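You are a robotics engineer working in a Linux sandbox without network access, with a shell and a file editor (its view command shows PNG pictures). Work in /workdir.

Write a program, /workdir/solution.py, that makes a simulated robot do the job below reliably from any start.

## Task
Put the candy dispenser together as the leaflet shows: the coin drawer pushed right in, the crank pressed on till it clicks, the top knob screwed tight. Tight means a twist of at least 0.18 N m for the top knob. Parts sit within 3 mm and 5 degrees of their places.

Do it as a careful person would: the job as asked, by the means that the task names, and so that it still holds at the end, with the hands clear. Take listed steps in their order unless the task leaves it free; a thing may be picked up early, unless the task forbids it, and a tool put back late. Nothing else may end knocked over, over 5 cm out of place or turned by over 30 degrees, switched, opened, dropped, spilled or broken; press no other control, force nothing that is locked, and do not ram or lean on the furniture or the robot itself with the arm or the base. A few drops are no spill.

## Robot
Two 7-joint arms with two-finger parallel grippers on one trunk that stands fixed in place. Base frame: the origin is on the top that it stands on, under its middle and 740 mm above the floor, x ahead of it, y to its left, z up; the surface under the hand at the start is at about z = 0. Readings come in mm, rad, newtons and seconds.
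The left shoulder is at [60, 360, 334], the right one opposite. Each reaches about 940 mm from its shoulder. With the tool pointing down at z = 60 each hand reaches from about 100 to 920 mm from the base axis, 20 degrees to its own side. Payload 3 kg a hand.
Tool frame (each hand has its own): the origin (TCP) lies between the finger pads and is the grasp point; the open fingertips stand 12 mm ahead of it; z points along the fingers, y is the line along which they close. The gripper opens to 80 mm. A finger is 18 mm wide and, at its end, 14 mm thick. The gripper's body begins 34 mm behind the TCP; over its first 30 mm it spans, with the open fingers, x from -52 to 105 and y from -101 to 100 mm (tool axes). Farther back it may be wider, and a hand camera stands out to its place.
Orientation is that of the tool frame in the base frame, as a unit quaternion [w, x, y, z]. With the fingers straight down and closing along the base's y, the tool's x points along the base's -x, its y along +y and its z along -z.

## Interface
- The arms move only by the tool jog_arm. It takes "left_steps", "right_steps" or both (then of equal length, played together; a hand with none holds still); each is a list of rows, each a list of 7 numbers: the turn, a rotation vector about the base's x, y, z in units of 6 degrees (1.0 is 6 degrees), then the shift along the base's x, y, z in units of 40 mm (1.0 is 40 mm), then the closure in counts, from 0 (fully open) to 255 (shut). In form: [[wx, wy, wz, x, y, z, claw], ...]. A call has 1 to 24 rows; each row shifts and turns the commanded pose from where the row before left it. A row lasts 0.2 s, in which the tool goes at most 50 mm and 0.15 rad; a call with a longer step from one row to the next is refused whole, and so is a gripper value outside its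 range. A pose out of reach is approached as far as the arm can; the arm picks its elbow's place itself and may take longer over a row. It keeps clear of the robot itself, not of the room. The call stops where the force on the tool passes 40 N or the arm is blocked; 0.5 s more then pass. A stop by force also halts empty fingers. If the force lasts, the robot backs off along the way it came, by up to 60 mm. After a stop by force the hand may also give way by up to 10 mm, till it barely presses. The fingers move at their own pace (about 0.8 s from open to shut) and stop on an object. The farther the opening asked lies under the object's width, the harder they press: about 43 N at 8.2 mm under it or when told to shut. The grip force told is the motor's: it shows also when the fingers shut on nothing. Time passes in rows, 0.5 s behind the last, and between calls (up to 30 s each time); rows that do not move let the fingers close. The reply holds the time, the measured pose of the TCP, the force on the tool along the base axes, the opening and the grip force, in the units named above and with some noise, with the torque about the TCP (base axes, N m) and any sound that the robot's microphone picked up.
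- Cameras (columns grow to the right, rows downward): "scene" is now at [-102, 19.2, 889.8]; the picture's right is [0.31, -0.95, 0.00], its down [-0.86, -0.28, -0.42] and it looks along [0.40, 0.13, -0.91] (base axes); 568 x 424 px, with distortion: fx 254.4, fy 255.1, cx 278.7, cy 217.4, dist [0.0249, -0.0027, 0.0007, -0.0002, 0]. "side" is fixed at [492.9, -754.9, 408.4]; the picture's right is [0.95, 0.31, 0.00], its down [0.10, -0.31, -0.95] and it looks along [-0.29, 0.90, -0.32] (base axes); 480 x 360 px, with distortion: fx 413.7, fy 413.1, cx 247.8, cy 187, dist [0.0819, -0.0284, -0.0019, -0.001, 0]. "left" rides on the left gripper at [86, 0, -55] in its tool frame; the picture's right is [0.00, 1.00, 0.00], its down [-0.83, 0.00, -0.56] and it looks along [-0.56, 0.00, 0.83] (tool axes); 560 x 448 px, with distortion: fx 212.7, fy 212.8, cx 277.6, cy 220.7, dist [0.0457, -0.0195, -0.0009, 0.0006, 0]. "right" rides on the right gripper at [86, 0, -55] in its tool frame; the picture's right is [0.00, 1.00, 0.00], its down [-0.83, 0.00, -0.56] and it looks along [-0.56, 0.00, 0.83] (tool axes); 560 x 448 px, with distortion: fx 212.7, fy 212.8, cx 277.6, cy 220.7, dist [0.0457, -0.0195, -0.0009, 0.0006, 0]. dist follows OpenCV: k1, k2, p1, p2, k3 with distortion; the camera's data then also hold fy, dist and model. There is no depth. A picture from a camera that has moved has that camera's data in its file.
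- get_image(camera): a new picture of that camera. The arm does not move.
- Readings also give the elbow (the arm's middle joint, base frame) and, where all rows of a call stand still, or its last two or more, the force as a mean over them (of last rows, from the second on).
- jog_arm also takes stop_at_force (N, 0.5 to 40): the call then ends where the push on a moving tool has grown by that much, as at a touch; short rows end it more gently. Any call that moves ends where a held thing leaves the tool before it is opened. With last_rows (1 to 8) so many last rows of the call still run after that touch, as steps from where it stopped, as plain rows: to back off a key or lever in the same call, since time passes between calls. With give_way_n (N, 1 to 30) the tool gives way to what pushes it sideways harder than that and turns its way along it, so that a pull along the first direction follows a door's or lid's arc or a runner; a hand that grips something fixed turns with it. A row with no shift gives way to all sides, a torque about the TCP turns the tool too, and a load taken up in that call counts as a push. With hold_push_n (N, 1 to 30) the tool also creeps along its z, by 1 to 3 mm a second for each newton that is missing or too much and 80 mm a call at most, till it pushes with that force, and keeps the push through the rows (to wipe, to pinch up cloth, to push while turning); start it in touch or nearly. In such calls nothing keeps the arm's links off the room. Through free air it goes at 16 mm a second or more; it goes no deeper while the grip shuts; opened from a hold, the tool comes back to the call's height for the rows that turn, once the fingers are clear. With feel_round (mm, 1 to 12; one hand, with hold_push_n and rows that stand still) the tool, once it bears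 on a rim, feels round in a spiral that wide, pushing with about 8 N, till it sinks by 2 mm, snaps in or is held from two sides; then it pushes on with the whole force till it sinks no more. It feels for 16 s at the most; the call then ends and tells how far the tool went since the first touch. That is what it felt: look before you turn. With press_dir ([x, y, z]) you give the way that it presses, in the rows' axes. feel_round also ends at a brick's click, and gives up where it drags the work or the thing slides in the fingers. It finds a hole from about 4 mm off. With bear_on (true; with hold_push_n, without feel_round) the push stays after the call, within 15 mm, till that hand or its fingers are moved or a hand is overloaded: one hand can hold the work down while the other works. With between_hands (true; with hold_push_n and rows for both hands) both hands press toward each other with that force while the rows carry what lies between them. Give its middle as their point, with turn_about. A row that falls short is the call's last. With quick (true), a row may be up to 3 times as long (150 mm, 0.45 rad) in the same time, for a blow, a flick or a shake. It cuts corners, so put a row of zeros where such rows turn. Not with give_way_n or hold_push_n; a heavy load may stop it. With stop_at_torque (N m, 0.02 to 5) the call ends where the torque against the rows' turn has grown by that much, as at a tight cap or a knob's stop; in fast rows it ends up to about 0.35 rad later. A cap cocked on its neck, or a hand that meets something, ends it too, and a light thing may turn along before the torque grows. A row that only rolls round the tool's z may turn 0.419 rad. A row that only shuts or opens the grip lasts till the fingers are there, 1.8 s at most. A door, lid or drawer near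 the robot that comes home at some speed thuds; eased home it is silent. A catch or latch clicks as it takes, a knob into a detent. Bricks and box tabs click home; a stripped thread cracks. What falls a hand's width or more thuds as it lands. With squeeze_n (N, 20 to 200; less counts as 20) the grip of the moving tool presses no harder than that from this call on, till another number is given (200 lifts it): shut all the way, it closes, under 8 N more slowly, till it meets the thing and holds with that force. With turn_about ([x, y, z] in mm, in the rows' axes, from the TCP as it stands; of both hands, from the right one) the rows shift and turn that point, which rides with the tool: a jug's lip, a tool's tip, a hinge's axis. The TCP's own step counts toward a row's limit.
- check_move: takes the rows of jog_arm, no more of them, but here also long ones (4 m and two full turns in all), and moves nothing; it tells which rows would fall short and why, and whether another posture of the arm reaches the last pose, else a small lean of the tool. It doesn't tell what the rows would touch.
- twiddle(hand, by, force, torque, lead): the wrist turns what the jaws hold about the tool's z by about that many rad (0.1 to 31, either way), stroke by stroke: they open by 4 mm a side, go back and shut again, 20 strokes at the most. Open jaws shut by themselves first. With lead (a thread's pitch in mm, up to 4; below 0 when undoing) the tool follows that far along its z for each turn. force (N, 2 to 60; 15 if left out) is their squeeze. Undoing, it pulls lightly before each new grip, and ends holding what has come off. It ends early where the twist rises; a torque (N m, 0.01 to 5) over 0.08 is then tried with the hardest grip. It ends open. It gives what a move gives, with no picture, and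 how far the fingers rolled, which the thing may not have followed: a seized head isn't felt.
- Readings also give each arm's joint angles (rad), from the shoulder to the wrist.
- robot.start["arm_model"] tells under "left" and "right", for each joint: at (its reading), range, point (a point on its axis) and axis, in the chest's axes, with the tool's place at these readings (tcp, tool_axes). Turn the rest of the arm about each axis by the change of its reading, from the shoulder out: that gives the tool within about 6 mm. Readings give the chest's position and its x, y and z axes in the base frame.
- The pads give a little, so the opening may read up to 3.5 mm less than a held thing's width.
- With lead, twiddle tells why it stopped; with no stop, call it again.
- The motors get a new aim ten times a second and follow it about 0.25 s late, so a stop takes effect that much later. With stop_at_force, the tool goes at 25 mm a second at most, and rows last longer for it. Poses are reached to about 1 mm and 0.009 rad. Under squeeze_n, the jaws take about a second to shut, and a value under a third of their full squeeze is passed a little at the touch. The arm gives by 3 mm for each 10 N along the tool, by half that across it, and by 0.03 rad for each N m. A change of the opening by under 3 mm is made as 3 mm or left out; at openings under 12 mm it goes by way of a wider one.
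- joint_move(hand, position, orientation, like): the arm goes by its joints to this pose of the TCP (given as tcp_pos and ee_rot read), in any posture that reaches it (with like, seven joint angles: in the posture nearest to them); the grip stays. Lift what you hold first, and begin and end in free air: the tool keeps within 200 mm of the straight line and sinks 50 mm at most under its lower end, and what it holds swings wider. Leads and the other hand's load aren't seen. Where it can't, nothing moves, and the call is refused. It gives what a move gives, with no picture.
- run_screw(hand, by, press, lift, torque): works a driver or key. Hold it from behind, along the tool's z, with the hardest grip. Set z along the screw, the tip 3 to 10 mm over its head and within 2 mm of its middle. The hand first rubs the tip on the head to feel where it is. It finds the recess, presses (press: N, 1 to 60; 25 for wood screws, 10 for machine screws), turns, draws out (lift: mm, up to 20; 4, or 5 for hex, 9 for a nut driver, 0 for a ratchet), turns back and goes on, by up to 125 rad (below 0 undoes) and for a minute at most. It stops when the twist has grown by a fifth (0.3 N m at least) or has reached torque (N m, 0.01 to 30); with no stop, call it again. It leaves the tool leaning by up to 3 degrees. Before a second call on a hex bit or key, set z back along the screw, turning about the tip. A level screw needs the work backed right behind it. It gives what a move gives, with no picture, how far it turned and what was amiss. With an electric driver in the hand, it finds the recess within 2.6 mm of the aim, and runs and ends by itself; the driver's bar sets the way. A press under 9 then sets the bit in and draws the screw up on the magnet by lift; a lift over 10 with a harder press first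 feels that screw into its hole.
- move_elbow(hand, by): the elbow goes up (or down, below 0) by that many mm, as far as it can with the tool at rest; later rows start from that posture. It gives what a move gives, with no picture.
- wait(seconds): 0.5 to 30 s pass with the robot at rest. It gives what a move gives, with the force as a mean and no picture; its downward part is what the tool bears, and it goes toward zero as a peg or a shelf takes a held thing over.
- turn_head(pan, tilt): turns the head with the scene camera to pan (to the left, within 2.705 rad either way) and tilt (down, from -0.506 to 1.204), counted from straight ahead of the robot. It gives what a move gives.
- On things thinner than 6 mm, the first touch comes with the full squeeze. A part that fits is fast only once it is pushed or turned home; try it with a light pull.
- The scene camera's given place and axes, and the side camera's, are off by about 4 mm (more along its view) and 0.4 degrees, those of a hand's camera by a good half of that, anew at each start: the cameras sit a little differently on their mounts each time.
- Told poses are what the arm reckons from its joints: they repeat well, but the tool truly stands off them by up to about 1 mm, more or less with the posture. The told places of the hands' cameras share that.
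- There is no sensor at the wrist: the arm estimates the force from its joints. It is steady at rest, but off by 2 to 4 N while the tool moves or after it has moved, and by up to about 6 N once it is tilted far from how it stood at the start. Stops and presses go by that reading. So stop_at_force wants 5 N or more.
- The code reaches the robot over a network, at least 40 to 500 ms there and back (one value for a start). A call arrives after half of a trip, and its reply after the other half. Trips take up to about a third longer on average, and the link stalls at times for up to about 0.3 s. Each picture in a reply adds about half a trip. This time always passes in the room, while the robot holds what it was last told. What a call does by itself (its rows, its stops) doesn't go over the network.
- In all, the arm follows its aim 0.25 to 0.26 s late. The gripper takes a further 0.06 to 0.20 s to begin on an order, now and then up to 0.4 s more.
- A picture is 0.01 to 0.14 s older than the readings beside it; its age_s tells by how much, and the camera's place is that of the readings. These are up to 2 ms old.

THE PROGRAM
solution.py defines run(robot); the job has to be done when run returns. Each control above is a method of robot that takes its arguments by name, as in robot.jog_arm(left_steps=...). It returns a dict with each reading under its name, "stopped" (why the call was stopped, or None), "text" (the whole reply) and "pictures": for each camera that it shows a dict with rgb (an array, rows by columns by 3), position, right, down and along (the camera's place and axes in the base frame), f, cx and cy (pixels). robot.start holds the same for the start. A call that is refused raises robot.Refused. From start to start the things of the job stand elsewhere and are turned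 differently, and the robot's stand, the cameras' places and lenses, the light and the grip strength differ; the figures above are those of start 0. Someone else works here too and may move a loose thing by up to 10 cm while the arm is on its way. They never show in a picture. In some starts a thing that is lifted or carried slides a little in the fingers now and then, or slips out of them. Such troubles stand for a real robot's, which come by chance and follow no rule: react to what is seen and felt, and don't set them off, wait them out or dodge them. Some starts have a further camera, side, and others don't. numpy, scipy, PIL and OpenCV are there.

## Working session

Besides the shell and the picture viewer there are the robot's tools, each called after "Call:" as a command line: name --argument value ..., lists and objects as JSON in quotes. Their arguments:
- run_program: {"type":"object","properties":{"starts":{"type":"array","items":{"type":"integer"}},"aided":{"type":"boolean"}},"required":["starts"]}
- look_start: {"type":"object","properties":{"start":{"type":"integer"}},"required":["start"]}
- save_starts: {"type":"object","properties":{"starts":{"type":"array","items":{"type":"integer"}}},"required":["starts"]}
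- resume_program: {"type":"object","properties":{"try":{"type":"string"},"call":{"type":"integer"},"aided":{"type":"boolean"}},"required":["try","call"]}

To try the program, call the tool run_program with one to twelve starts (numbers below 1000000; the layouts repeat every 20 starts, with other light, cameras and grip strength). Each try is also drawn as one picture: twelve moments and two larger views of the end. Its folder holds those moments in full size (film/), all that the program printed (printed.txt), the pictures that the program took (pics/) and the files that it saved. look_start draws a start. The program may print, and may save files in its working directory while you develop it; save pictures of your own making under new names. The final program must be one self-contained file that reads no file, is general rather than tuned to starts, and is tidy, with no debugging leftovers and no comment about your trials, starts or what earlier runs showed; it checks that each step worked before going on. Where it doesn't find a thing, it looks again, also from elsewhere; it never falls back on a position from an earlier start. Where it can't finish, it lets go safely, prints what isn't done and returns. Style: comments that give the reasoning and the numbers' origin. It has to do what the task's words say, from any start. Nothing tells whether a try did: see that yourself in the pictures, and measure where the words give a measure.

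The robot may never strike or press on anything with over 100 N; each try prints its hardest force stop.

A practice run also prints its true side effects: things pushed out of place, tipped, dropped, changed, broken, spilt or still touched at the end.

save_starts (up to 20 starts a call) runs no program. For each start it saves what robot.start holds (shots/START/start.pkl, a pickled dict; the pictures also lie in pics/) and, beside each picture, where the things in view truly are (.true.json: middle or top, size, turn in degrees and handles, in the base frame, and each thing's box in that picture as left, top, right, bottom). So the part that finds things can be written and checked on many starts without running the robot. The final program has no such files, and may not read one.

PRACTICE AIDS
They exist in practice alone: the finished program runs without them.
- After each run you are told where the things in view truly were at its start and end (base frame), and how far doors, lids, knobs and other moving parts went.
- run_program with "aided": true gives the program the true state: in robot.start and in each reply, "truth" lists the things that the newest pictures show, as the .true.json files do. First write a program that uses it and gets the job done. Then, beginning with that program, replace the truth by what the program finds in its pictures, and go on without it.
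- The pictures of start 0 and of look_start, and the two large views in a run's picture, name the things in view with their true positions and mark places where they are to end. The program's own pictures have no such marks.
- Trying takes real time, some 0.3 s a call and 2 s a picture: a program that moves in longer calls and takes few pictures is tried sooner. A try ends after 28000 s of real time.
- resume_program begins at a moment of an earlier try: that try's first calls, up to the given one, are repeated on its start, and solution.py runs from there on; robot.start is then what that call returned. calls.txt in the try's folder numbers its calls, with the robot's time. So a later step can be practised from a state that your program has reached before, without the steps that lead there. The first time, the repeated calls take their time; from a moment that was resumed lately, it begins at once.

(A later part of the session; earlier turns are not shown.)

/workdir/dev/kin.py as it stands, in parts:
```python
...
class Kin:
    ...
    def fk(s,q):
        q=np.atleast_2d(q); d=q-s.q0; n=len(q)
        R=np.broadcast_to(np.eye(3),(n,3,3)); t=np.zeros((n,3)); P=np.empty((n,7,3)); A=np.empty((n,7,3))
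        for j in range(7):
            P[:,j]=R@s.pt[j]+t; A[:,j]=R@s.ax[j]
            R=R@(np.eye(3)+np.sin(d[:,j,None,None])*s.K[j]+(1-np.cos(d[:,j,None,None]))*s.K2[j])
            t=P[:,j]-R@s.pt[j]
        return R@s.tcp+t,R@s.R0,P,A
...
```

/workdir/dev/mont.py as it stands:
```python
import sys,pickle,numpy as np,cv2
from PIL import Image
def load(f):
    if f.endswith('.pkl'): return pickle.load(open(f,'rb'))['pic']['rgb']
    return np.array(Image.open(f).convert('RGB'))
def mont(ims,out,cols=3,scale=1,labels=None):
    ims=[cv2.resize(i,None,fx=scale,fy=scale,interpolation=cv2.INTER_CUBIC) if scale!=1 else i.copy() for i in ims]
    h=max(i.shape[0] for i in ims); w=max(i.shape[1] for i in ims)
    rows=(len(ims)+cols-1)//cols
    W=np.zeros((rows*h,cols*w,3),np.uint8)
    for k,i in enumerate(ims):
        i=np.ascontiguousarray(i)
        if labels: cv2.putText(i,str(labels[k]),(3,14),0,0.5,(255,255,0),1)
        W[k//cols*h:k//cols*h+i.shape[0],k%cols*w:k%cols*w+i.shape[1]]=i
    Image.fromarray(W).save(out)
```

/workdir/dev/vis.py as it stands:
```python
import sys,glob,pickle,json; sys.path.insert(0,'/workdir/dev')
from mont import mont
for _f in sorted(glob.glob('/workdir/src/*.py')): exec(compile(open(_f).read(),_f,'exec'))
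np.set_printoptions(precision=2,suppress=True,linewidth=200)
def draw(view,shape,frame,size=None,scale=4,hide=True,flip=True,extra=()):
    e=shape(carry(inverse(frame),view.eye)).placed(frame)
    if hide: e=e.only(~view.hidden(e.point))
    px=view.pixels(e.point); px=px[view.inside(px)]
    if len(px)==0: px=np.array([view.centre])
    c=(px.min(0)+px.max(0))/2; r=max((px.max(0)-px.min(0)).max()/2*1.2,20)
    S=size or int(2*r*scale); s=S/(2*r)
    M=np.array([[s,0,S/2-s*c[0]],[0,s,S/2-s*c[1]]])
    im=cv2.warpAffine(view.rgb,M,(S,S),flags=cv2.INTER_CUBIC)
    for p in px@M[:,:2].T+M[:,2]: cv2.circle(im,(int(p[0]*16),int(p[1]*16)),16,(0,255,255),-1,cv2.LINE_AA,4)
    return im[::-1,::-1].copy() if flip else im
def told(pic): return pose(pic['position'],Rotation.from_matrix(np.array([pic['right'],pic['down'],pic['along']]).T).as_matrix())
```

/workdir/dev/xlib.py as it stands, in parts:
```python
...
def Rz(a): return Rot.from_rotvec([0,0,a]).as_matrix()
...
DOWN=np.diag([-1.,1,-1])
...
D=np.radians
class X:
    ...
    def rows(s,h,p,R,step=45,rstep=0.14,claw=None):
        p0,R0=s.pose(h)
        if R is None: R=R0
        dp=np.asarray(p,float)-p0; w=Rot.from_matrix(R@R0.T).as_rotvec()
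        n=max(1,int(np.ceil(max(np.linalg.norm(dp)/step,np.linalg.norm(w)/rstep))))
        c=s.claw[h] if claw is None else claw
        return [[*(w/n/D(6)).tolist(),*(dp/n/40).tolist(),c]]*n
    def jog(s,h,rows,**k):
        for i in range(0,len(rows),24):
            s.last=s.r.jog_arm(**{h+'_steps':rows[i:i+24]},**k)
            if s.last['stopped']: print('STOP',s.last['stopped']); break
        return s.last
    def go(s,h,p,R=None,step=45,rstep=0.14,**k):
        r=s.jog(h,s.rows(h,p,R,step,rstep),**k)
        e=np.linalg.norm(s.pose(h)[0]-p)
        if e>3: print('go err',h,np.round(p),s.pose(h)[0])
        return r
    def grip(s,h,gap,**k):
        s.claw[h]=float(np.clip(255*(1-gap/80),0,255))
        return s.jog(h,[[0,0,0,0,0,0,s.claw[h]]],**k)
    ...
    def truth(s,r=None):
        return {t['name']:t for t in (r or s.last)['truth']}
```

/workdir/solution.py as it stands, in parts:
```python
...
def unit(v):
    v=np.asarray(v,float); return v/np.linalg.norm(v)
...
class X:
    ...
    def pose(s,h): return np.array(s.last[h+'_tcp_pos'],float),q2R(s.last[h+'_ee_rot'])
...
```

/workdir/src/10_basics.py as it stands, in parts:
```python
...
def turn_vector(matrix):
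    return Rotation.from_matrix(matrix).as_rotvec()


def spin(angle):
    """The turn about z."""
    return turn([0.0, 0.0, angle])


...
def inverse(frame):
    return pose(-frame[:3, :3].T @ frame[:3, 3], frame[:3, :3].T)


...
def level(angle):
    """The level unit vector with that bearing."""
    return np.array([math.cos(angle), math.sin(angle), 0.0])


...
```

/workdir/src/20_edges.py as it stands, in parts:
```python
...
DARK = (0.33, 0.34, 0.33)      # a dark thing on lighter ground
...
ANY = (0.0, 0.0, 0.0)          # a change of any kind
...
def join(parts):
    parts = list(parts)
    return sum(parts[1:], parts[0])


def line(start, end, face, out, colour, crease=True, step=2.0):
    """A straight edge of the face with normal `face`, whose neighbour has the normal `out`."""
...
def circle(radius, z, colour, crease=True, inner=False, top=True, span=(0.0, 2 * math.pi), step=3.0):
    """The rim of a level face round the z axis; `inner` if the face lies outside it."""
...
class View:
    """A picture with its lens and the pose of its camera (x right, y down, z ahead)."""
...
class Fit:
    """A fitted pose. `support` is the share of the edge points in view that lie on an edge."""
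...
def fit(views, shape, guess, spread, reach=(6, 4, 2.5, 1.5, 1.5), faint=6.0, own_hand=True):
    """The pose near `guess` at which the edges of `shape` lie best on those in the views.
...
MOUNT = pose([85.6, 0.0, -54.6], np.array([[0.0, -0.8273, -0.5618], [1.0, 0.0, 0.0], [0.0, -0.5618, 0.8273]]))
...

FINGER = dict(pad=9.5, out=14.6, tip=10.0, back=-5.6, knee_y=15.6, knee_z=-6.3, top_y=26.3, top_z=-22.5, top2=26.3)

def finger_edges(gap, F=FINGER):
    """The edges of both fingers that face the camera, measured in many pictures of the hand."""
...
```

View /tmp/a.png

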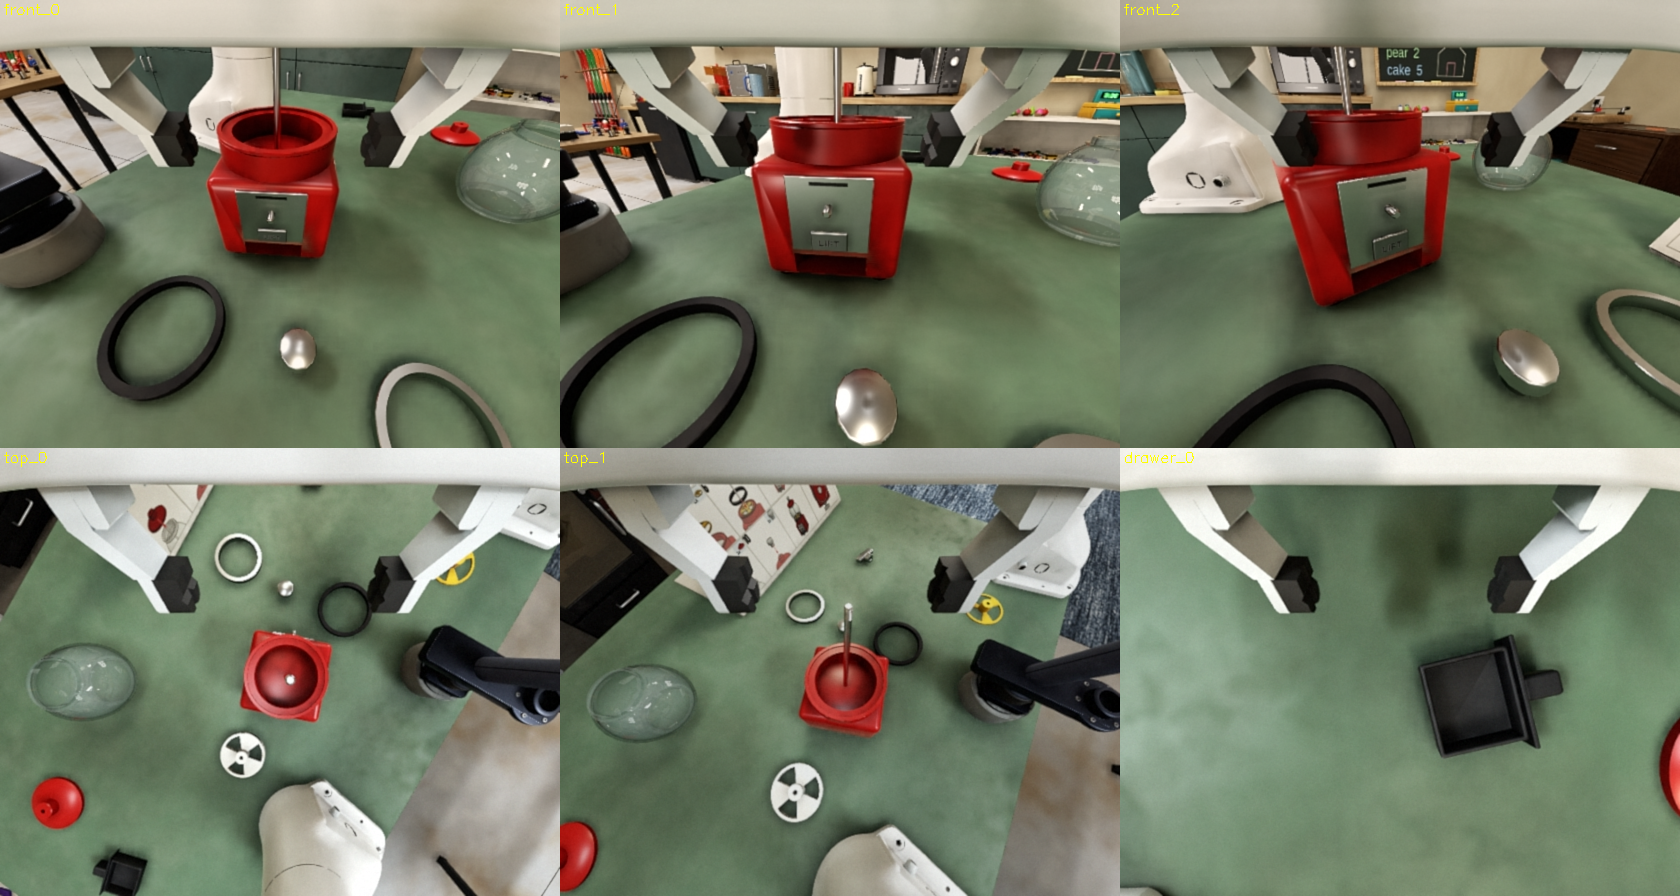

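View /tmp/b.png

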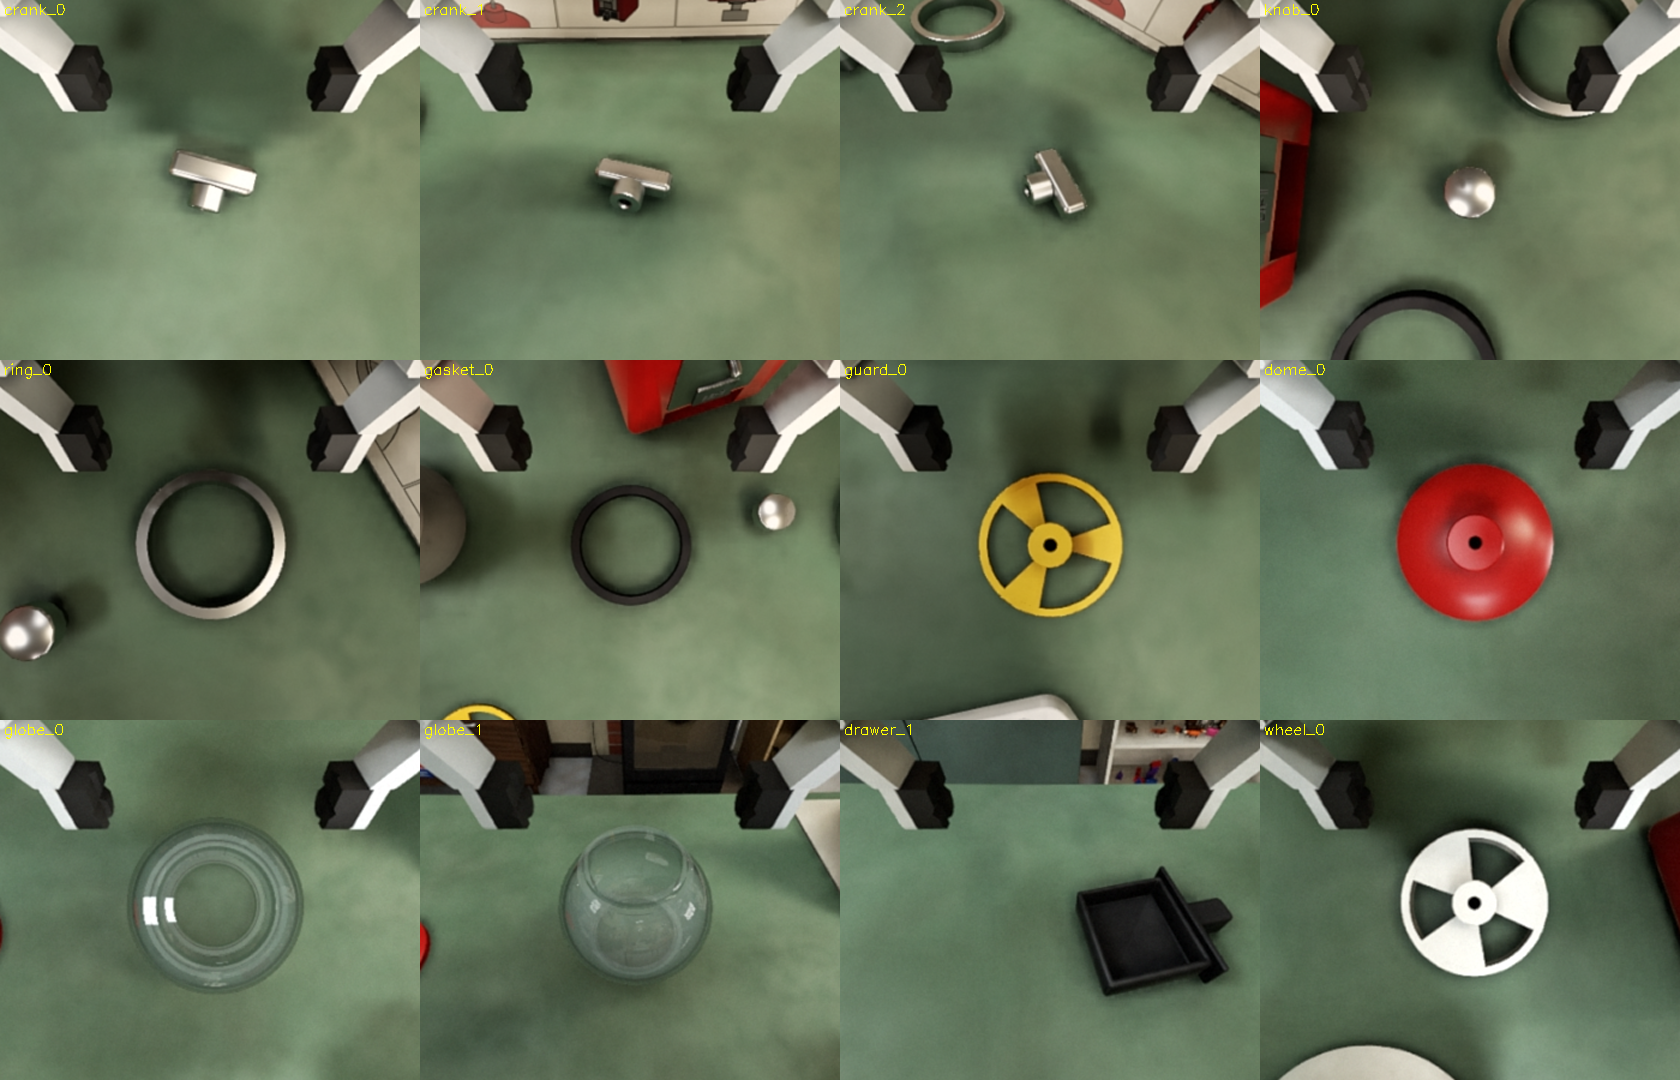

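```bash
cd /workdir && python3 - <<'E'
s=open('src/20_edges.py').read()
i=s.index('FINGER = dict(')
s=s[:i]+'''def finger_edges(gap):
    """The edges of both fingers that face the camera, as measured in pictures of the hand."""
    parts = []
    for side in (-1, 1):
        def edge(start, end, out, colour, step):
            start, end = ((x, side * (gap / 2 + y), z) for x, y, z in (start, end))
            return line(start, end, (1.0, 0.0, 0.0), unit([out[0], side * out[1], out[2]]), colour, step=step)

        parts += [
            edge((8.8, 9.5, -3.9), (8.8, 9.5, 8.6), (0, 1, 0), DARK, 0.5),       # black pad against white finger
            edge((8.8, 14.6, -3.9), (8.8, 14.6, 8.6), (0, 1, 0), ANY, 1.0),      # the finger's outer side
            edge((8.8, 2.0, 10.03), (8.8, 8.0, 10.03), (0, 0, 1), DARK, 0.5),    # the pad's end
            edge((8.8, 10.5, 10.14), (8.8, 13.5, 10.14), (0, 0, 1), ANY, 0.5),   # the finger's end
            edge((7.5, 8.49, -5.03), (-7.5, 8.49, -5.03), (0, 1, -1), DARK, 0.7),   # the pad's back
            edge((9.0, 16.9, -6.94), (10.3, 24.84, -20.89), (0, 1, 1), ANY, 1.0),   # the slant above it
            edge((10.5, 25.42, -23.44), (10.5, 25.42, -29.44), (0, 1, 0), ANY, 1.0),
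        ]
    return join(parts)


def true_mount(picture, gap):
    """The camera's pose in the tool frame, from where the open fingers show in its picture.

    The told mount is off by a few mm, which is more than the parts' play.
    """
    view, edges = View(picture, MOUNT), finger_edges(gap)
    fits = [fit([view], lambda eye: edges, pose([0.0, y, z]), [2, 2, 2, 0.004, 0.004, 0.004], faint=15.0)
            for y in (-2.5, 0.0, 2.5) for z in (-2.5, 0.0, 2.5)]
    best = max(fits, key=lambda found: found.support)
    return Fit(inverse(best.frame) @ MOUNT, best.support, best.count)
'''
open('src/20_edges.py','w').write(s)
E
cat > /tmp/t.py <<'E'
exec(open('/workdir/dev/vis.py').read())
for n in range(8):
    s=pickle.load(open(f'/workdir/shots/{n}/start.pkl','rb'))
    for h in HANDS:
        f=true_mount(s['pictures'][h],80)
        print(n,h,f.support,f.frame[:3,3],turn_vector(f.frame[:3,:3]@MOUNT[:3,:3].T)/DEG)
s=pickle.load(open(f'/workdir/shots/0/start.pkl','rb'))
print(s.keys()); print({k:v for k,v in s['pictures']['left'].items() if k!='rgb'})
print(s['text'])
E
python3 /tmp/t.py; cat runs/008_start3/solution.py | tail -30; cat dev/ba.py
```

```text
0 left 0.9696258543923468 [ 86.22   0.36 -57.07] [ 0.08 -0.08 -0.07]
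0 right 0.8490580301219576 [ 87.52  -0.86 -57.74] [ 0.09 -0.02 -0.01]
1 left 0.9540816326530612 [ 83.13   2.93 -47.51] [ 0.11  0.02 -0.03]
1 right 0.9664879375753833 [ 86.35   2.14 -55.19] [ 0.21 -0.06 -0.17]
2 left 0.943781777703476 [ 83.36   0.76 -52.25] [-0.03  0.09  0.02]
2 right 0.9661237228621331 [ 85.    -1.19 -54.75] [ 0.06  0.07 -0.03]
3 left 0.9798210459968781 [ 87.16  -1.3  -56.68] [0.   0.1  0.04]
3 right 0.9778059130810752 [ 85.04   1.46 -53.38] [ 0.06  0.12 -0.07]
4 left 1.0 [ 88.06  -0.9  -58.11] [ 0.15 -0.01 -0.05]
4 right 0.9027956186597393 [ 83.28  -2.08 -50.07] [ 0.13 -0.06 -0.08]
5 left 0.9591313097644406 [ 88.75  -0.59 -62.25] [-0.12  0.05  0.11]
5 right 0.9691946218179709 [ 89.04  -1.04 -59.21] [ 0.15 -0.04 -0.12]
6 left 0.8987216542705242 [ 84.36   1.69 -57.14] [-0.08 -0.02  0.08]
6 right 0.6943965104673329 [ 82.44   0.25 -52.62] [ 0.03  0.07 -0.02]
7 left 0.9664802354477596 [ 83.75   0.48 -55.85] [ 0.1   0.04 -0.06]
7 right 0.9519569817836886 [ 85.1   -1.85 -51.98] [ 0.09  0.1  -0.05]
dict_keys(['stopped', 'text', 'clock', 'left_tcp_pos', 'left_ee_rot', 'left_wrist_force', 'left_moment', 'left_finger_gap', 'left_grip_force', 'left_joint angles', 'left_elbow', 'right_tcp_pos', 'right_ee_rot', 'right_wrist_force', 'right_moment', 'right_finger_gap', 'right_grip_force', 'right_joint angles', 'right_elbow', 'chest position', 'chest axes', 'head pan, tilt', 'pictures', 'arm_model'])
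{'position': array([432.2, 461.6, 371.6]), 'right': array([-0.,  1., -0.]), 'down': array([0.83, 0.  , 0.56]), 'along': array([ 0.56,  0.  , -0.83]), 'f': 212.7, 'cx': 277.6, 'cy': 220.7, 'fy': 212.8, 'dist': array([ 0.05, -0.02, -0.  ,  0.  ,  0.  ]), 'model': 'radial', 'age_s': 0.1}
clock: 0.0
left_tcp_pos: [518.8, 461.3, 316.7]
left_ee_rot: [0.0, -0.001, 1.0, 0.0]
left_wrist_force: [0.0, 0.0, 0.0]
left_moment: [0.0, 0.0, 0.0]
left_finger_gap: 80.0
left_grip_force: 0.1
left_joint angles: [-0.218, -0.215, 0.002, 2.353, 0.0, 1.004, -0.216]
left_elbow: [72.9, 362.9, 659.9]
right_tcp_pos: [567.2, -86.2, 310.5]
right_ee_rot: [0.0, 0.0, 1.0, 0.0]
right_wrist_force: [0.0, 0.0, 0.0]
right_moment: [0.0, 0.0, 0.0]
right_finger_gap: 80.0
right_grip_force: 0.1
right_joint angles: [0.408, 0.105, 0.089, 1.993, -0.01, 1.044, 0.503]
right_elbow: [163.1, -308.2, 640.0]
chest position: [-0.1, 0.0, 334.1]
chest axes: [[1.0, 0.0, 0.0], [0.0, 1.0, 0.0], [0.0, 0.0, 1.0]]
head pan, tilt: [0.319, 1.136]
            e=np.concatenate([(p-pc)/300,Rot.from_matrix(R@Rc.transpose(0,2,1)).as_rotvec()],1)
            err=np.linalg.norm(e,axis=1)
            if err.max()<1e-4: break
            J=np.concatenate([np.cross(A,pc[:,None]-P)/300,A],2).transpose(0,2,1)
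            e=e*np.minimum(1,0.5/np.maximum(err,1e-9))[:,None]
            dq=(J.transpose(0,2,1)@np.linalg.solve(J@J.transpose(0,2,1)+1e-3*np.eye(6),e[...,None]))[...,0]
            q=np.clip(q+dq,s.lo+margin,s.hi-margin)
        return q,err
def run(robot):
    x=X(robot); T=x.truth(robot.start)
    rng=np.random.default_rng(1)
    c=np.array(T['leaflet']['centre'],float)
    x.go('left',[400,450,450],DOWN)
    for h in ('right','left'):
        if h=='left':
            x.go('right',[400,-450,450],DOWN); x.go('left',[350,200,450],DOWN)
        k=Kin(robot.start,h)
        n=0
        while n<22:
            p,R=x.look_pose(c+[0,rng.uniform(-100,100),0],rng.uniform(300,420),D(rng.uniform(-40,40)),D(rng.uniform(35,85)))
            roll=Rot.from_rotvec((R@[-0.56,0,0.83])*D(rng.uniform(-50,50))).as_matrix()
            cam=p+R@CAMP; R=roll@R; p=cam-R@CAMP
            pts=np.array([[a,b,z] for a in(-52,105) for b in(-100,100) for z in (-34,)]+[[0,0,12]])@R.T+p
            if pts[:,2].min()<300: continue
            rows=x.rows(h,p,R)
            if len(rows)>24 or 'would fall short' in robot.check_move(**{h+'_steps':rows})['text']: continue
            x.go(h,p,R); x.last=robot.wait(seconds=1); x.pic(h,f'{h}_{n:02d}'); n+=1
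        for g in (50,25,8):
            x.grip(h,g); x.last=robot.wait(seconds=1); x.pic(h,f'g{h}_{g}')
        x.grip(h,80)
import sys,glob; sys.path.insert(0,'dev')
from mont import *; from geo import *; from xlib import *; from kin import *
from scipy.optimize import least_squares
np.set_printoptions(precision=2,suppress=True,linewidth=200)
d='runs/008_start3/'
V=[(h,L(f)) for h in('right','left') for f in sorted(glob.glob(d+h+'_*.pkl'))]
yaw=D(-1); o=np.array([525,-196,133.]); a=Rz(yaw)@[0,-1,0]; b=Rz(yaw)@[np.cos(D(61)),0,np.sin(D(61))]
s=0.8
ims=[cv2.cvtColor(ortho(v['pic'],o,a,b,(-215,215),(-150,150),s),cv2.COLOR_RGB2GRAY) for h,v in V]
def nrm(g):
    g=np.log(g.astype(np.float32)+10); g=g-cv2.GaussianBlur(g,(0,0),8); return np.clip(128+g*150,0,255).astype(np.uint8)
ims=[nrm(i) for i in ims]
med=np.median(ims,0).astype(np.uint8)
pts=cv2.goodFeaturesToTrack(med,150,0.05,14,blockSize=9,mask=cv2.rectangle(np.zeros_like(med),(25,25),(med.shape[1]-25,med.shape[0]-25),1,-1))
obs=[]
for k,(h,v) in enumerate(V):
    q,st,er=cv2.calcOpticalFlowPyrLK(med,ims[k],pts,None,winSize=(21,21),maxLevel=2)
    H,inl=cv2.findHomography(pts,q,cv2.RANSAC,0.7)
    ok=inl.ravel()>0
    P=o+(-215+q[:,0,0]*s)[:,None]*a+(150-q[:,0,1]*s)[:,None]*b
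    obs.append((np.where(ok)[0],proj(v['pic'],P)[ok]))
uv0=np.c_[-215+pts[:,0,0]*s,150-pts[:,0,1]*s]
print([len(o_[0]) for o_ in obs])
RM=np.array([[0,1,0],[-0.8273,0,-0.5618],[-0.5618,0,0.8273]])
def cam(v,e,mode):
    p=dict(v['pic']); R=Rc(p); Rt=R.T@RM
    pos=p['position'] if mode==0 else np.array(v['last'][v['h']+'_tcp_pos'])+Rt@CAMP
    p['position']=pos+Rt@e[:3]; R=(Rt@Rot.from_rotvec(e[3:]/100).as_matrix()@RM.T).T
    p['right'],p['down'],p['along']=R; return p
for h,v in V: v['h']=h
def pts3(x):
    Rp=Rot.from_rotvec(x[12:15]/100).as_matrix(); uv=uv0+x[18:].reshape(-1,2)
    return o+x[15:18]+uv[:,:1]*(Rp@a)+uv[:,1:]*(Rp@b)
for mode in (0,1):
    def res(x):
        P=pts3(x); r=[(proj(cam(v,x[:6] if h=='right' else x[6:12],mode),P[i])-u).ravel() for (h,v),(i,u) in zip(V,obs)]
        return np.concatenate(r+[x[18:]*0.01])
    x=least_squares(res,np.zeros(18+2*len(uv0)),max_nfev=6).x
    print('mode',mode,'rms',res(x).std(),x[:18])
    P=pts3(x); out=[]
    for (h,v),(i,u) in zip(V,obs):
        c=cam(v,x[:6] if h=='right' else x[6:12],mode)
        def r2(e):
            c2=dict(c); c2['position']=c['position']+e; return (proj(c2,P[i])-u).ravel()
        f=least_squares(r2,np.zeros(3))
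        Rt=Rc(v['pic']).T@RM
        dd=v['pic']['position']-Rt@CAMP-v['last'][h+'_tcp_pos']
        out.append(f.x)
        if mode==0: print(h,f.x,f.fun.std().round(2),'cam-tcp',dd,np.array(v['last'][h+'_tcp_pos']).round(),np.degrees(Rot.from_matrix(Rt@q2R(v['last'][h+'_ee_rot']).T).as_rotvec()))
    print(np.std(out,0))
    np.save(f'dev/ba{mode}.npy',x[:18])
```

```bash
cd /workdir && cat > dev/lay.py <<'E'
import json,glob,numpy as np
def layout(n):
    T={}
    for k in (n%20,n%20+20,n%20+40):
        for f in sorted(glob.glob(f'/workdir/shots/{k}/pics/*.true.json')):
            for t in json.load(open(f))['things']: T.setdefault(t['name'],t)
    return T
E
cat > /tmp/t.py <<'E'
exec(open('/workdir/dev/vis.py').read())
from lay import layout
ims=[]
for n in range(20):
    T=layout(n); s=0.3
    im=np.full((260,400,3),60,np.uint8)
    px=lambda p:(int(200-p[1]*s),int(230-p[0]*s))
    for y in(360,-360): cv2.circle(im,px((40,y)),int(95*s),(200,200,200),-1)
    cv2.circle(im,px((0,0)),int(55*s),(0,0,0),-1)
    for k,t in T.items():
        c=np.array(t['centre'],float); a=t['yaw']*DEG; w,d=t['size'][:2]
        if 'crank' in k and t['tilt']>50: d=28
        P=[c+spin(a)@[i*w/2,j*d/2,0] for i,j in((1,1),(1,-1),(-1,-1),(-1,1))]
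        col={'base':(255,0,0),'drawer':(0,0,0),'crank':(0,255,255),'wheel':(255,255,255),'plate':(255,255,0),'gasket':(0,0,0),'globe':(120,160,255),'ring':(200,200,200),'dome':(255,0,0),'knob':(255,0,255),'leaflet':(255,255,200)}[k.split()[-1]]
        if k.split()[-1] in('base','drawer','crank','leaflet'):
            cv2.polylines(im,[np.array([px(p) for p in P])],True,col,1)
            cv2.line(im,px(c),px(c+80*level(a-math.pi/2)),col,1)
        else: cv2.circle(im,px(c),int(w/2*s),col,1)
    cv2.rectangle(im,(0,0),(399,259),(0,120,0),1)
    ims.append(im)
    if len(T)<11: print(n,len(T))
mont(ims,'/tmp/a.png',4,1,list(range(20)))
s=pickle.load(open('/workdir/shots/0/start.pkl','rb'))
from kin import Kin
k=Kin(s,'left'); p,R,P,A=k.fk(k.q0); print(p,R,P,A,k.lo,k.hi,sep='\n')
E
python3 /tmp/t.py
```

```text
[[518.6 461.3 317. ]]
[[[-1. -0.  0.]
  [-0.  1. -0.]
  [-0. -0. -1.]]]
[[[ 59.9 360.  334.1]
  [ 59.9 360.  334.1]
  [ -5.8 345.4 642.9]
  [ 73.  362.8 660.5]
  [432.5 442.3 523.9]
  [432.5 442.3 523.9]
  [518.5 461.3 417. ]]]
[[[ 0.    0.   -1.  ]
  [-0.22  0.98  0.  ]
  [ 0.21  0.05 -0.98]
  [-0.22  0.98  0.  ]
  [-0.82 -0.18  0.54]
  [-0.22  0.98 -0.  ]
  [-0.    0.    1.  ]]]
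[-2.86 -1.73 -2.86  0.1  -2.86 -0.58 -3.65]
[2.86 1.73 2.86 3.04 2.86 3.12 2.08]
```

View /tmp/a.png

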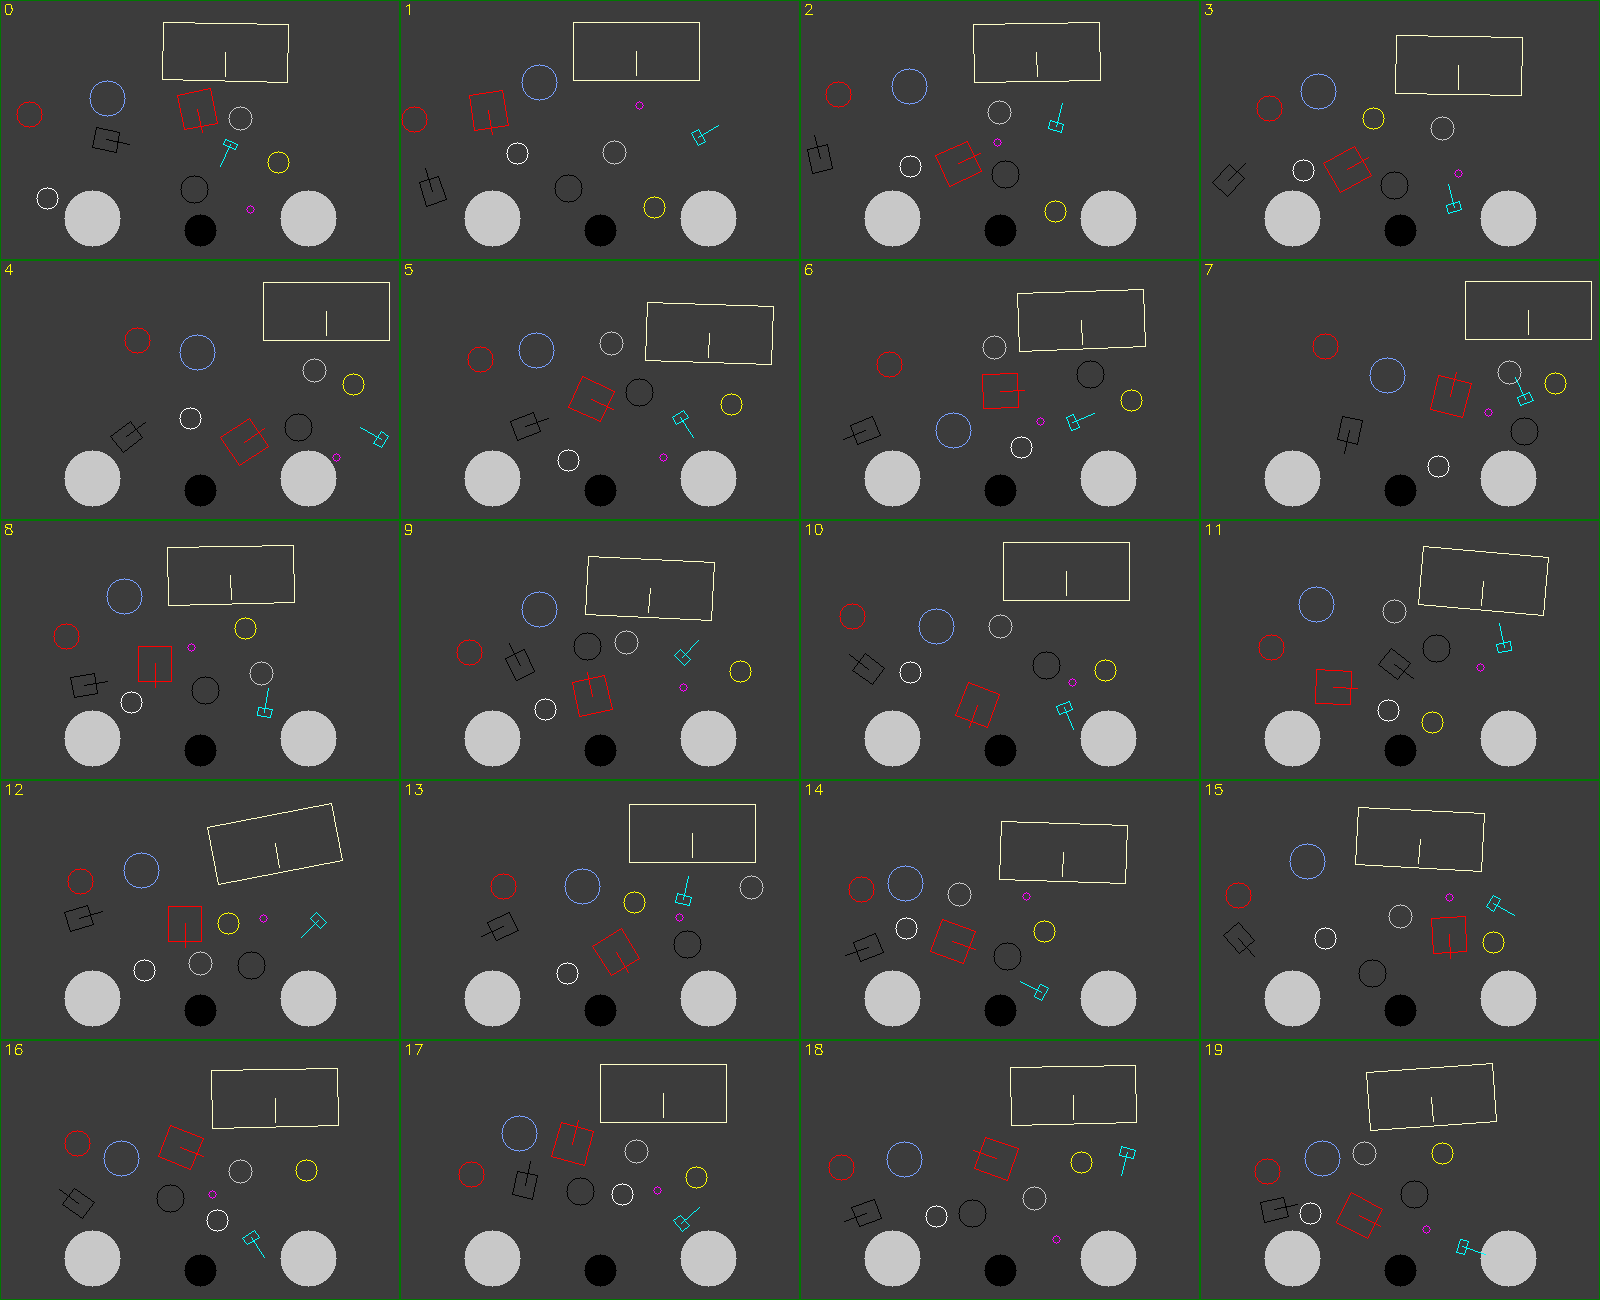

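```bash
cd /workdir && cat > dev/e8.py <<'E'
def run(robot):
    x=X(robot); T=x.truth(robot.start); np.set_printoptions(precision=2,suppress=True,linewidth=200)
    x.go('right',[400,-500,450],DOWN)
    h='left'
    def show(tag):
        r=x.last; print(tag,r['clock'],r[h+'_tcp_pos'],r[h+'_ee_rot'],r[h+'_wrist_force'],r[h+'_moment'],r['stopped'])
    x.go(h,[380,350,330],DOWN); show('arrive')
    for i in range(3): x.jog(h,[[0]*7]); show('still')
    for d in (0.2,0.2,0.5,-0.5,1,-1):
        x.jog(h,[[0,0,0,d/40,0,0,0]]+[[0]*7]*2); show('dx %g'%d)
    for d in (0.2,0.5,-0.5):
        x.jog(h,[[0,0,0,0,0,d/40,0]]+[[0]*7]*2); show('dz %g'%d)
    for d in (0.2,-0.2,0.5):
        x.jog(h,[[d/6,0,0,0,0,0,0]]+[[0]*7]*2); show('rx %g'%d)
    x.go(h,[330,50,330],DOWN); x.grip(h,0); x.go(h,[330,50,30],DOWN); show('low')
    x.jog(h,x.rows(h,[330,50,5],DOWN,step=2),stop_at_force=8); show('touch')
    c=255
    x.jog(h,[[0,0,0,0,0,0,c]]*3); show('still')
    for i in range(3):
        x.jog(h,[[0,0,0,0,0,-2/40,c]]+[[0,0,0,0,0,0,c]]*2); show('push2')
        x.jog(h,[[0,0,0,0,0,0,c]]*3); show('still')
    x.last=robot.wait(seconds=2); show('wait')
    x.jog(h,[[0,0,0,0,0,10/40,c]]+[[0,0,0,0,0,0,c]]*2); show('up10')
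    x.go(h,[330,50,340],DOWN); x.grip(h,80)
    b=np.array(T['candy dispenser base']['centre'],float); f=D(T['candy dispenser base']['yaw']-90); n=np.array([np.cos(f),np.sin(f),0])
    rod=b-2.5*n
    x.go(h,[rod[0],rod[1],340],Rz(D(180))@DOWN if 0 else DOWN)
    x.go(h,[rod[0],rod[1],250],DOWN,step=15)
    x.grip(h,0); show('grip')
    x.go(h,[rod[0],rod[1],300],DOWN,step=8); show('lift')
    R=Rz(D(-90)-f)@DOWN
    x.go(h,[340,-130,300],R,step=15,rstep=0.07); show('carry')
    x.go(h,[340,-130,256],R,step=8)
    x.jog(h,x.rows(h,[340,-130,244],R,step=2),stop_at_force=12); show('down')
    x.jog(h,[[0,0,0,0,0,0,c]]*3); show('still')
    x.grip(h,80); show('open')
    x.go(h,[340,-130,340],R)
    x.go(h,[400,400,400],DOWN)
    print(x.truth(robot.get_image(camera='scene'))['candy dispenser base'])
E
cat dev/xlib.py dev/kin.py dev/e8.py > solution.py
```

```text
(no output)
```

Call:
run_program --starts '[4]' --aided true

```text
start 4: the program ran to its end; ended at 65 s after 44 calls; force stops 1, the hardest at 40 N; side effects: none; picture: runs/012_start4/film.png
truly, at the start (base frame, mm): candy dispenser base middle [160.0, -149.0, 134.0], turned 34.0 degrees; dispensing wheel middle [238.0, 32.0, 11.0], turned 132.0 degrees; guard plate middle [353.0, -512.0, 9.0], turned 179.0 degrees; globe gasket middle [210.0, -329.0, 5.0], turned 95.0 degrees; dispenser globe middle [459.0, 7.0, 53.0], turned 1.0 degrees; top ring middle [398.0, -381.0, 6.0], turned 2.0 degrees; dispenser dome middle [497.0, 208.0, 14.0], turned 88.0 degrees; coin drawer middle [177.0, 244.0, 11.0], turned 37.0 degrees; dispenser crank middle [167.0, -604.0, 9.0], turned 148.0 degrees; top knob middle [109.0, -455.0, 13.0], turned -147.0 degrees; leaflet middle [594.0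, -420.0, 133.0], turned -90.0 degrees
truly, at the end (base frame, mm): candy dispenser base middle [160.0, -149.0, 134.0], turned 34.0 degrees; dispensing wheel middle [238.0, 32.0, 11.0], turned 132.0 degrees; guard plate middle [353.0, -512.0, 9.0], turned 179.0 degrees; globe gasket middle [210.0, -329.0, 5.0], turned 95.0 degrees; dispenser globe middle [459.0, 7.0, 53.0], turned 1.0 degrees; top ring middle [398.0, -381.0, 6.0], turned 2.0 degrees; dispenser dome middle [497.0, 208.0, 14.0], turned 88.0 degrees; coin drawer middle [177.0, 244.0, 11.0], turned 37.0 degrees; dispenser crank middle [167.0, -604.0, 9.0], turned 148.0 degrees; top knob middle [109.0, -455.0, 13.0], turned -147.0 degrees; leaflet middle [594.0, -420.0, 133.0], turned -90.0 degrees
0.06, 0.05] None
rx -0.2 19.7 [380.6, 350.7, 330.8] [0.0, 0.0, 1.0, 0.0] [1.2, -0.2, -0.9] [0.0, 0.08, 0.04] None
rx 0.5 20.9 [380.6, 350.6, 330.8] [0.002, 0.0, 1.0, 0.004] [0.7, 1.8, -1.5] [-0.22, 0.0, -0.01] None
low 26.3 [330.4, 49.7, 29.1] [-0.004, 0.003, 1.0, 0.0] [0.8, 0.8, -0.8] [0.06, 0.22, 0.17] None
STOP stopped in row 12 (left hand): the force on the tool passed its limit at 40 N (the readings are from after the stop); the commanded pose is now the measured one
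touch 29.1 [331.0, 50.7, 12.7] [0.0, -0.002, 1.0, -0.001] [0.5, -0.2, -1.8] [-0.04, 0.12, -0.15] stopped in row 12 (left hand): the force on the tool passed its limit at 40 N (the readings are from after the stop); the commanded pose is now the measured one
still 30.4 [330.9, 50.3, 12.5] [0.0, -0.002, 1.0, -0.002] [0.1, -0.5, -2.0] [0.05, 0.1, -0.18] None
push2 31.6 [330.9, 50.2, 12.5] [0.0, -0.002, 1.0, -0.001] [-0.7, 0.7, 3.4] [0.13, 0.16, -0.13] None
still 32.8 [330.9, 50.2, 12.5] [0.0, -0.002, 1.0, -0.001] [-0.8, 0.9, 3.4] [0.1, 0.13, -0.13] None
push2 34.0 [330.9, 50.2, 12.5] [0.0, -0.002, 1.0, -0.001] [-1.9, 2.4, 9.3] [0.14, 0.17, -0.16] None
still 35.2 [330.9, 50.2, 12.5] [0.0, -0.002, 1.0, -0.001] [-2.0, 2.4, 9.3] [0.15, 0.18, -0.15] None
push2 36.4 [330.9, 50.2, 12.4] [0.0, -0.002, 1.0, -0.001] [-3.3, 3.9, 15.1] [0.15, 0.2, -0.16] None
still 37.6 [330.9, 50.2, 12.4] [0.0, -0.002, 1.0, -0.001] [-3.2, 4.0, 15.1] [0.15, 0.22, -0.17] None
wait 40.2 [330.9, 50.2, 12.4] [0.0, -0.002, 1.0, -0.001] [-3.2, 3.8, 15.0] [0.16, 0.22, -0.14] None
up10 41.4 [331.2, 50.2, 16.3] [0.0, -0.002, 1.0, -0.002] [1.1, 0.2, -1.6] [-0.1, 0.21, -0.16] None
go err left [ 159. -147.  250.] [ 158.8 -146.8  330.7]
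grip 49.3 [158.7, -146.7, 330.7] [0.001, 0.0, 1.0, 0.001] [2.1, -0.5, 0.5] [0.12, 0.23, 0.14] None
go err left [ 159. -147.  300.] [ 158.7 -146.7  330.7]
lift 50.2 [158.7, -146.7, 330.7] [0.001, 0.0, 1.0, 0.001] [2.1, -0.6, 0.4] [0.12, 0.23, 0.14] None
carry 53.4 [340.0, -130.0, 298.9] [-0.002, 0.292, 0.956, 0.001] [1.5, 1.6, -0.5] [-0.27, 0.39, 0.0] None
down 57.2 [340.0, -129.6, 243.4] [0.002, 0.291, 0.957, 0.0] [0.8, 0.1, 0.7] [0.13, 0.16, 0.0] None
still 58.5 [340.0, -129.7, 243.6] [0.002, 0.291, 0.957, 0.0] [0.8, 0.2, 0.7] [0.1, 0.17, 0.02] None
open 60.1 [340.2, -129.4, 243.4] [-0.003, 0.291, 0.957, 0.0] [2.1, -0.5, -0.3] [0.13, 0.28, -0.03] None
{'name': 'candy dispenser base', 'centre': [160.0, -149.0, 134.0], 'size': [112.0, 117.0, 268.0], 'yaw': 34.0, 'tilt': 0, 'foot_top_z': [0.0, 268.0]}
```

```bash
cd /workdir && head -20 runs/012_start4/printed.txt; cut -c1-260 runs/012_start4/calls.txt | sed -n 28,45p
```

```text
arrive 4.0 [379.7, 350.5, 330.1] [0.001, 0.001, 1.0, -0.001] [0.8, 0.6, -2.1] [-0.18, 0.06, -0.01] None
still 4.8 [379.7, 350.3, 330.0] [0.0, 0.0, 1.0, 0.0] [-0.5, 0.6, -1.6] [-0.16, -0.1, 0.01] None
still 5.6 [379.8, 350.3, 330.0] [0.0, 0.0, 1.0, 0.0] [-0.5, 0.6, -1.6] [-0.15, -0.1, -0.01] None
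still 6.4 [379.8, 350.3, 330.0] [0.0, 0.0, 1.0, 0.0] [-0.5, 0.6, -1.7] [-0.16, -0.11, 0.0] None
dx 0.2 7.6 [379.8, 350.3, 330.0] [0.0, 0.0, 1.0, 0.0] [-0.5, 0.5, -1.7] [-0.13, -0.1, -0.01] None
dx 0.2 8.8 [380.8, 349.8, 330.0] [0.0, 0.0, 1.0, 0.0] [0.3, 1.0, -1.7] [-0.18, -0.04, -0.01] None
dx 0.5 10.0 [380.8, 349.9, 330.0] [0.0, 0.0, 1.0, 0.0] [0.2, 1.0, -1.8] [-0.19, -0.06, 0.0] None
dx -0.5 11.2 [380.8, 349.9, 330.0] [0.0, 0.0, 1.0, 0.0] [0.3, 1.1, -1.8] [-0.2, -0.07, -0.02] None
dx 1 12.4 [381.6, 350.3, 329.8] [0.0, 0.0, 1.0, 0.0] [1.8, 0.0, -2.0] [-0.11, 0.1, 0.01] None
dx -1 13.6 [380.5, 350.5, 329.7] [0.0, 0.0, 1.0, 0.0] [1.3, -0.4, -0.5] [-0.01, 0.08, 0.04] None
dz 0.2 14.8 [380.5, 350.5, 329.7] [0.0, 0.0, 1.0, 0.0] [1.4, -0.4, -0.6] [0.01, 0.06, 0.02] None
dz 0.5 16.0 [380.6, 350.7, 330.8] [0.0, 0.0, 1.0, 0.0] [1.2, -0.2, -1.0] [-0.01, 0.03, 0.02] None
dz -0.5 17.2 [380.6, 350.7, 330.8] [0.0, 0.0, 1.0, 0.0] [1.2, -0.2, -0.9] [-0.01, 0.06, 0.04] None
rx 0.2 18.4 [380.6, 350.7, 330.8] [0.0, 0.0, 1.0, 0.0] [1.2, -0.2, -0.9] [0.02, 0.06, 0.05] None
rx -0.2 19.7 [380.6, 350.7, 330.8] [0.0, 0.0, 1.0, 0.0] [1.2, -0.2, -0.9] [0.0, 0.08, 0.04] None
rx 0.5 20.9 [380.6, 350.6, 330.8] [0.002, 0.0, 1.0, 0.004] [0.7, 1.8, -1.5] [-0.22, 0.0, -0.01] None
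low 26.3 [330.4, 49.7, 29.1] [-0.004, 0.003, 1.0, 0.0] [0.8, 0.8, -0.8] [0.06, 0.22, 0.17] None
STOP stopped in row 12 (left hand): the force on the tool passed its limit at 40 N (the readings are from after the stop); the commanded pose is now the measured one
touch 29.1 [331.0, 50.7, 12.7] [0.0, -0.002, 1.0, -0.001] [0.5, -0.2, -1.8] [-0.04, 0.12, -0.15] stopped in row 12 (left hand): the force on the tool passed its limit at 40 N (the readings are from after the stop); the commanded pose is now the measured one
still 30.4 [330.9, 50.3, 12.5] [0.0, -0.002, 1.0, -0.002] [0.1, -0.5, -2.0] [0.05, 0.1, -0.18] None
28 37.6 s jog_arm
29 40.2 s wait
30 41.4 s jog_arm
31 43.6 s jog_arm
32 45.2 s jog_arm
33 47.0 s jog_arm
34 47.9 s jog_arm
35 49.3 s jog_arm
36 50.2 s jog_arm
37 53.4 s jog_arm
38 55.2 s jog_arm
39 57.2 s jog_arm
40 58.5 s jog_arm
41 60.1 s jog_arm
42 61.3 s jog_arm
43 64.4 s jog_arm
44 64.5 s get_image
```

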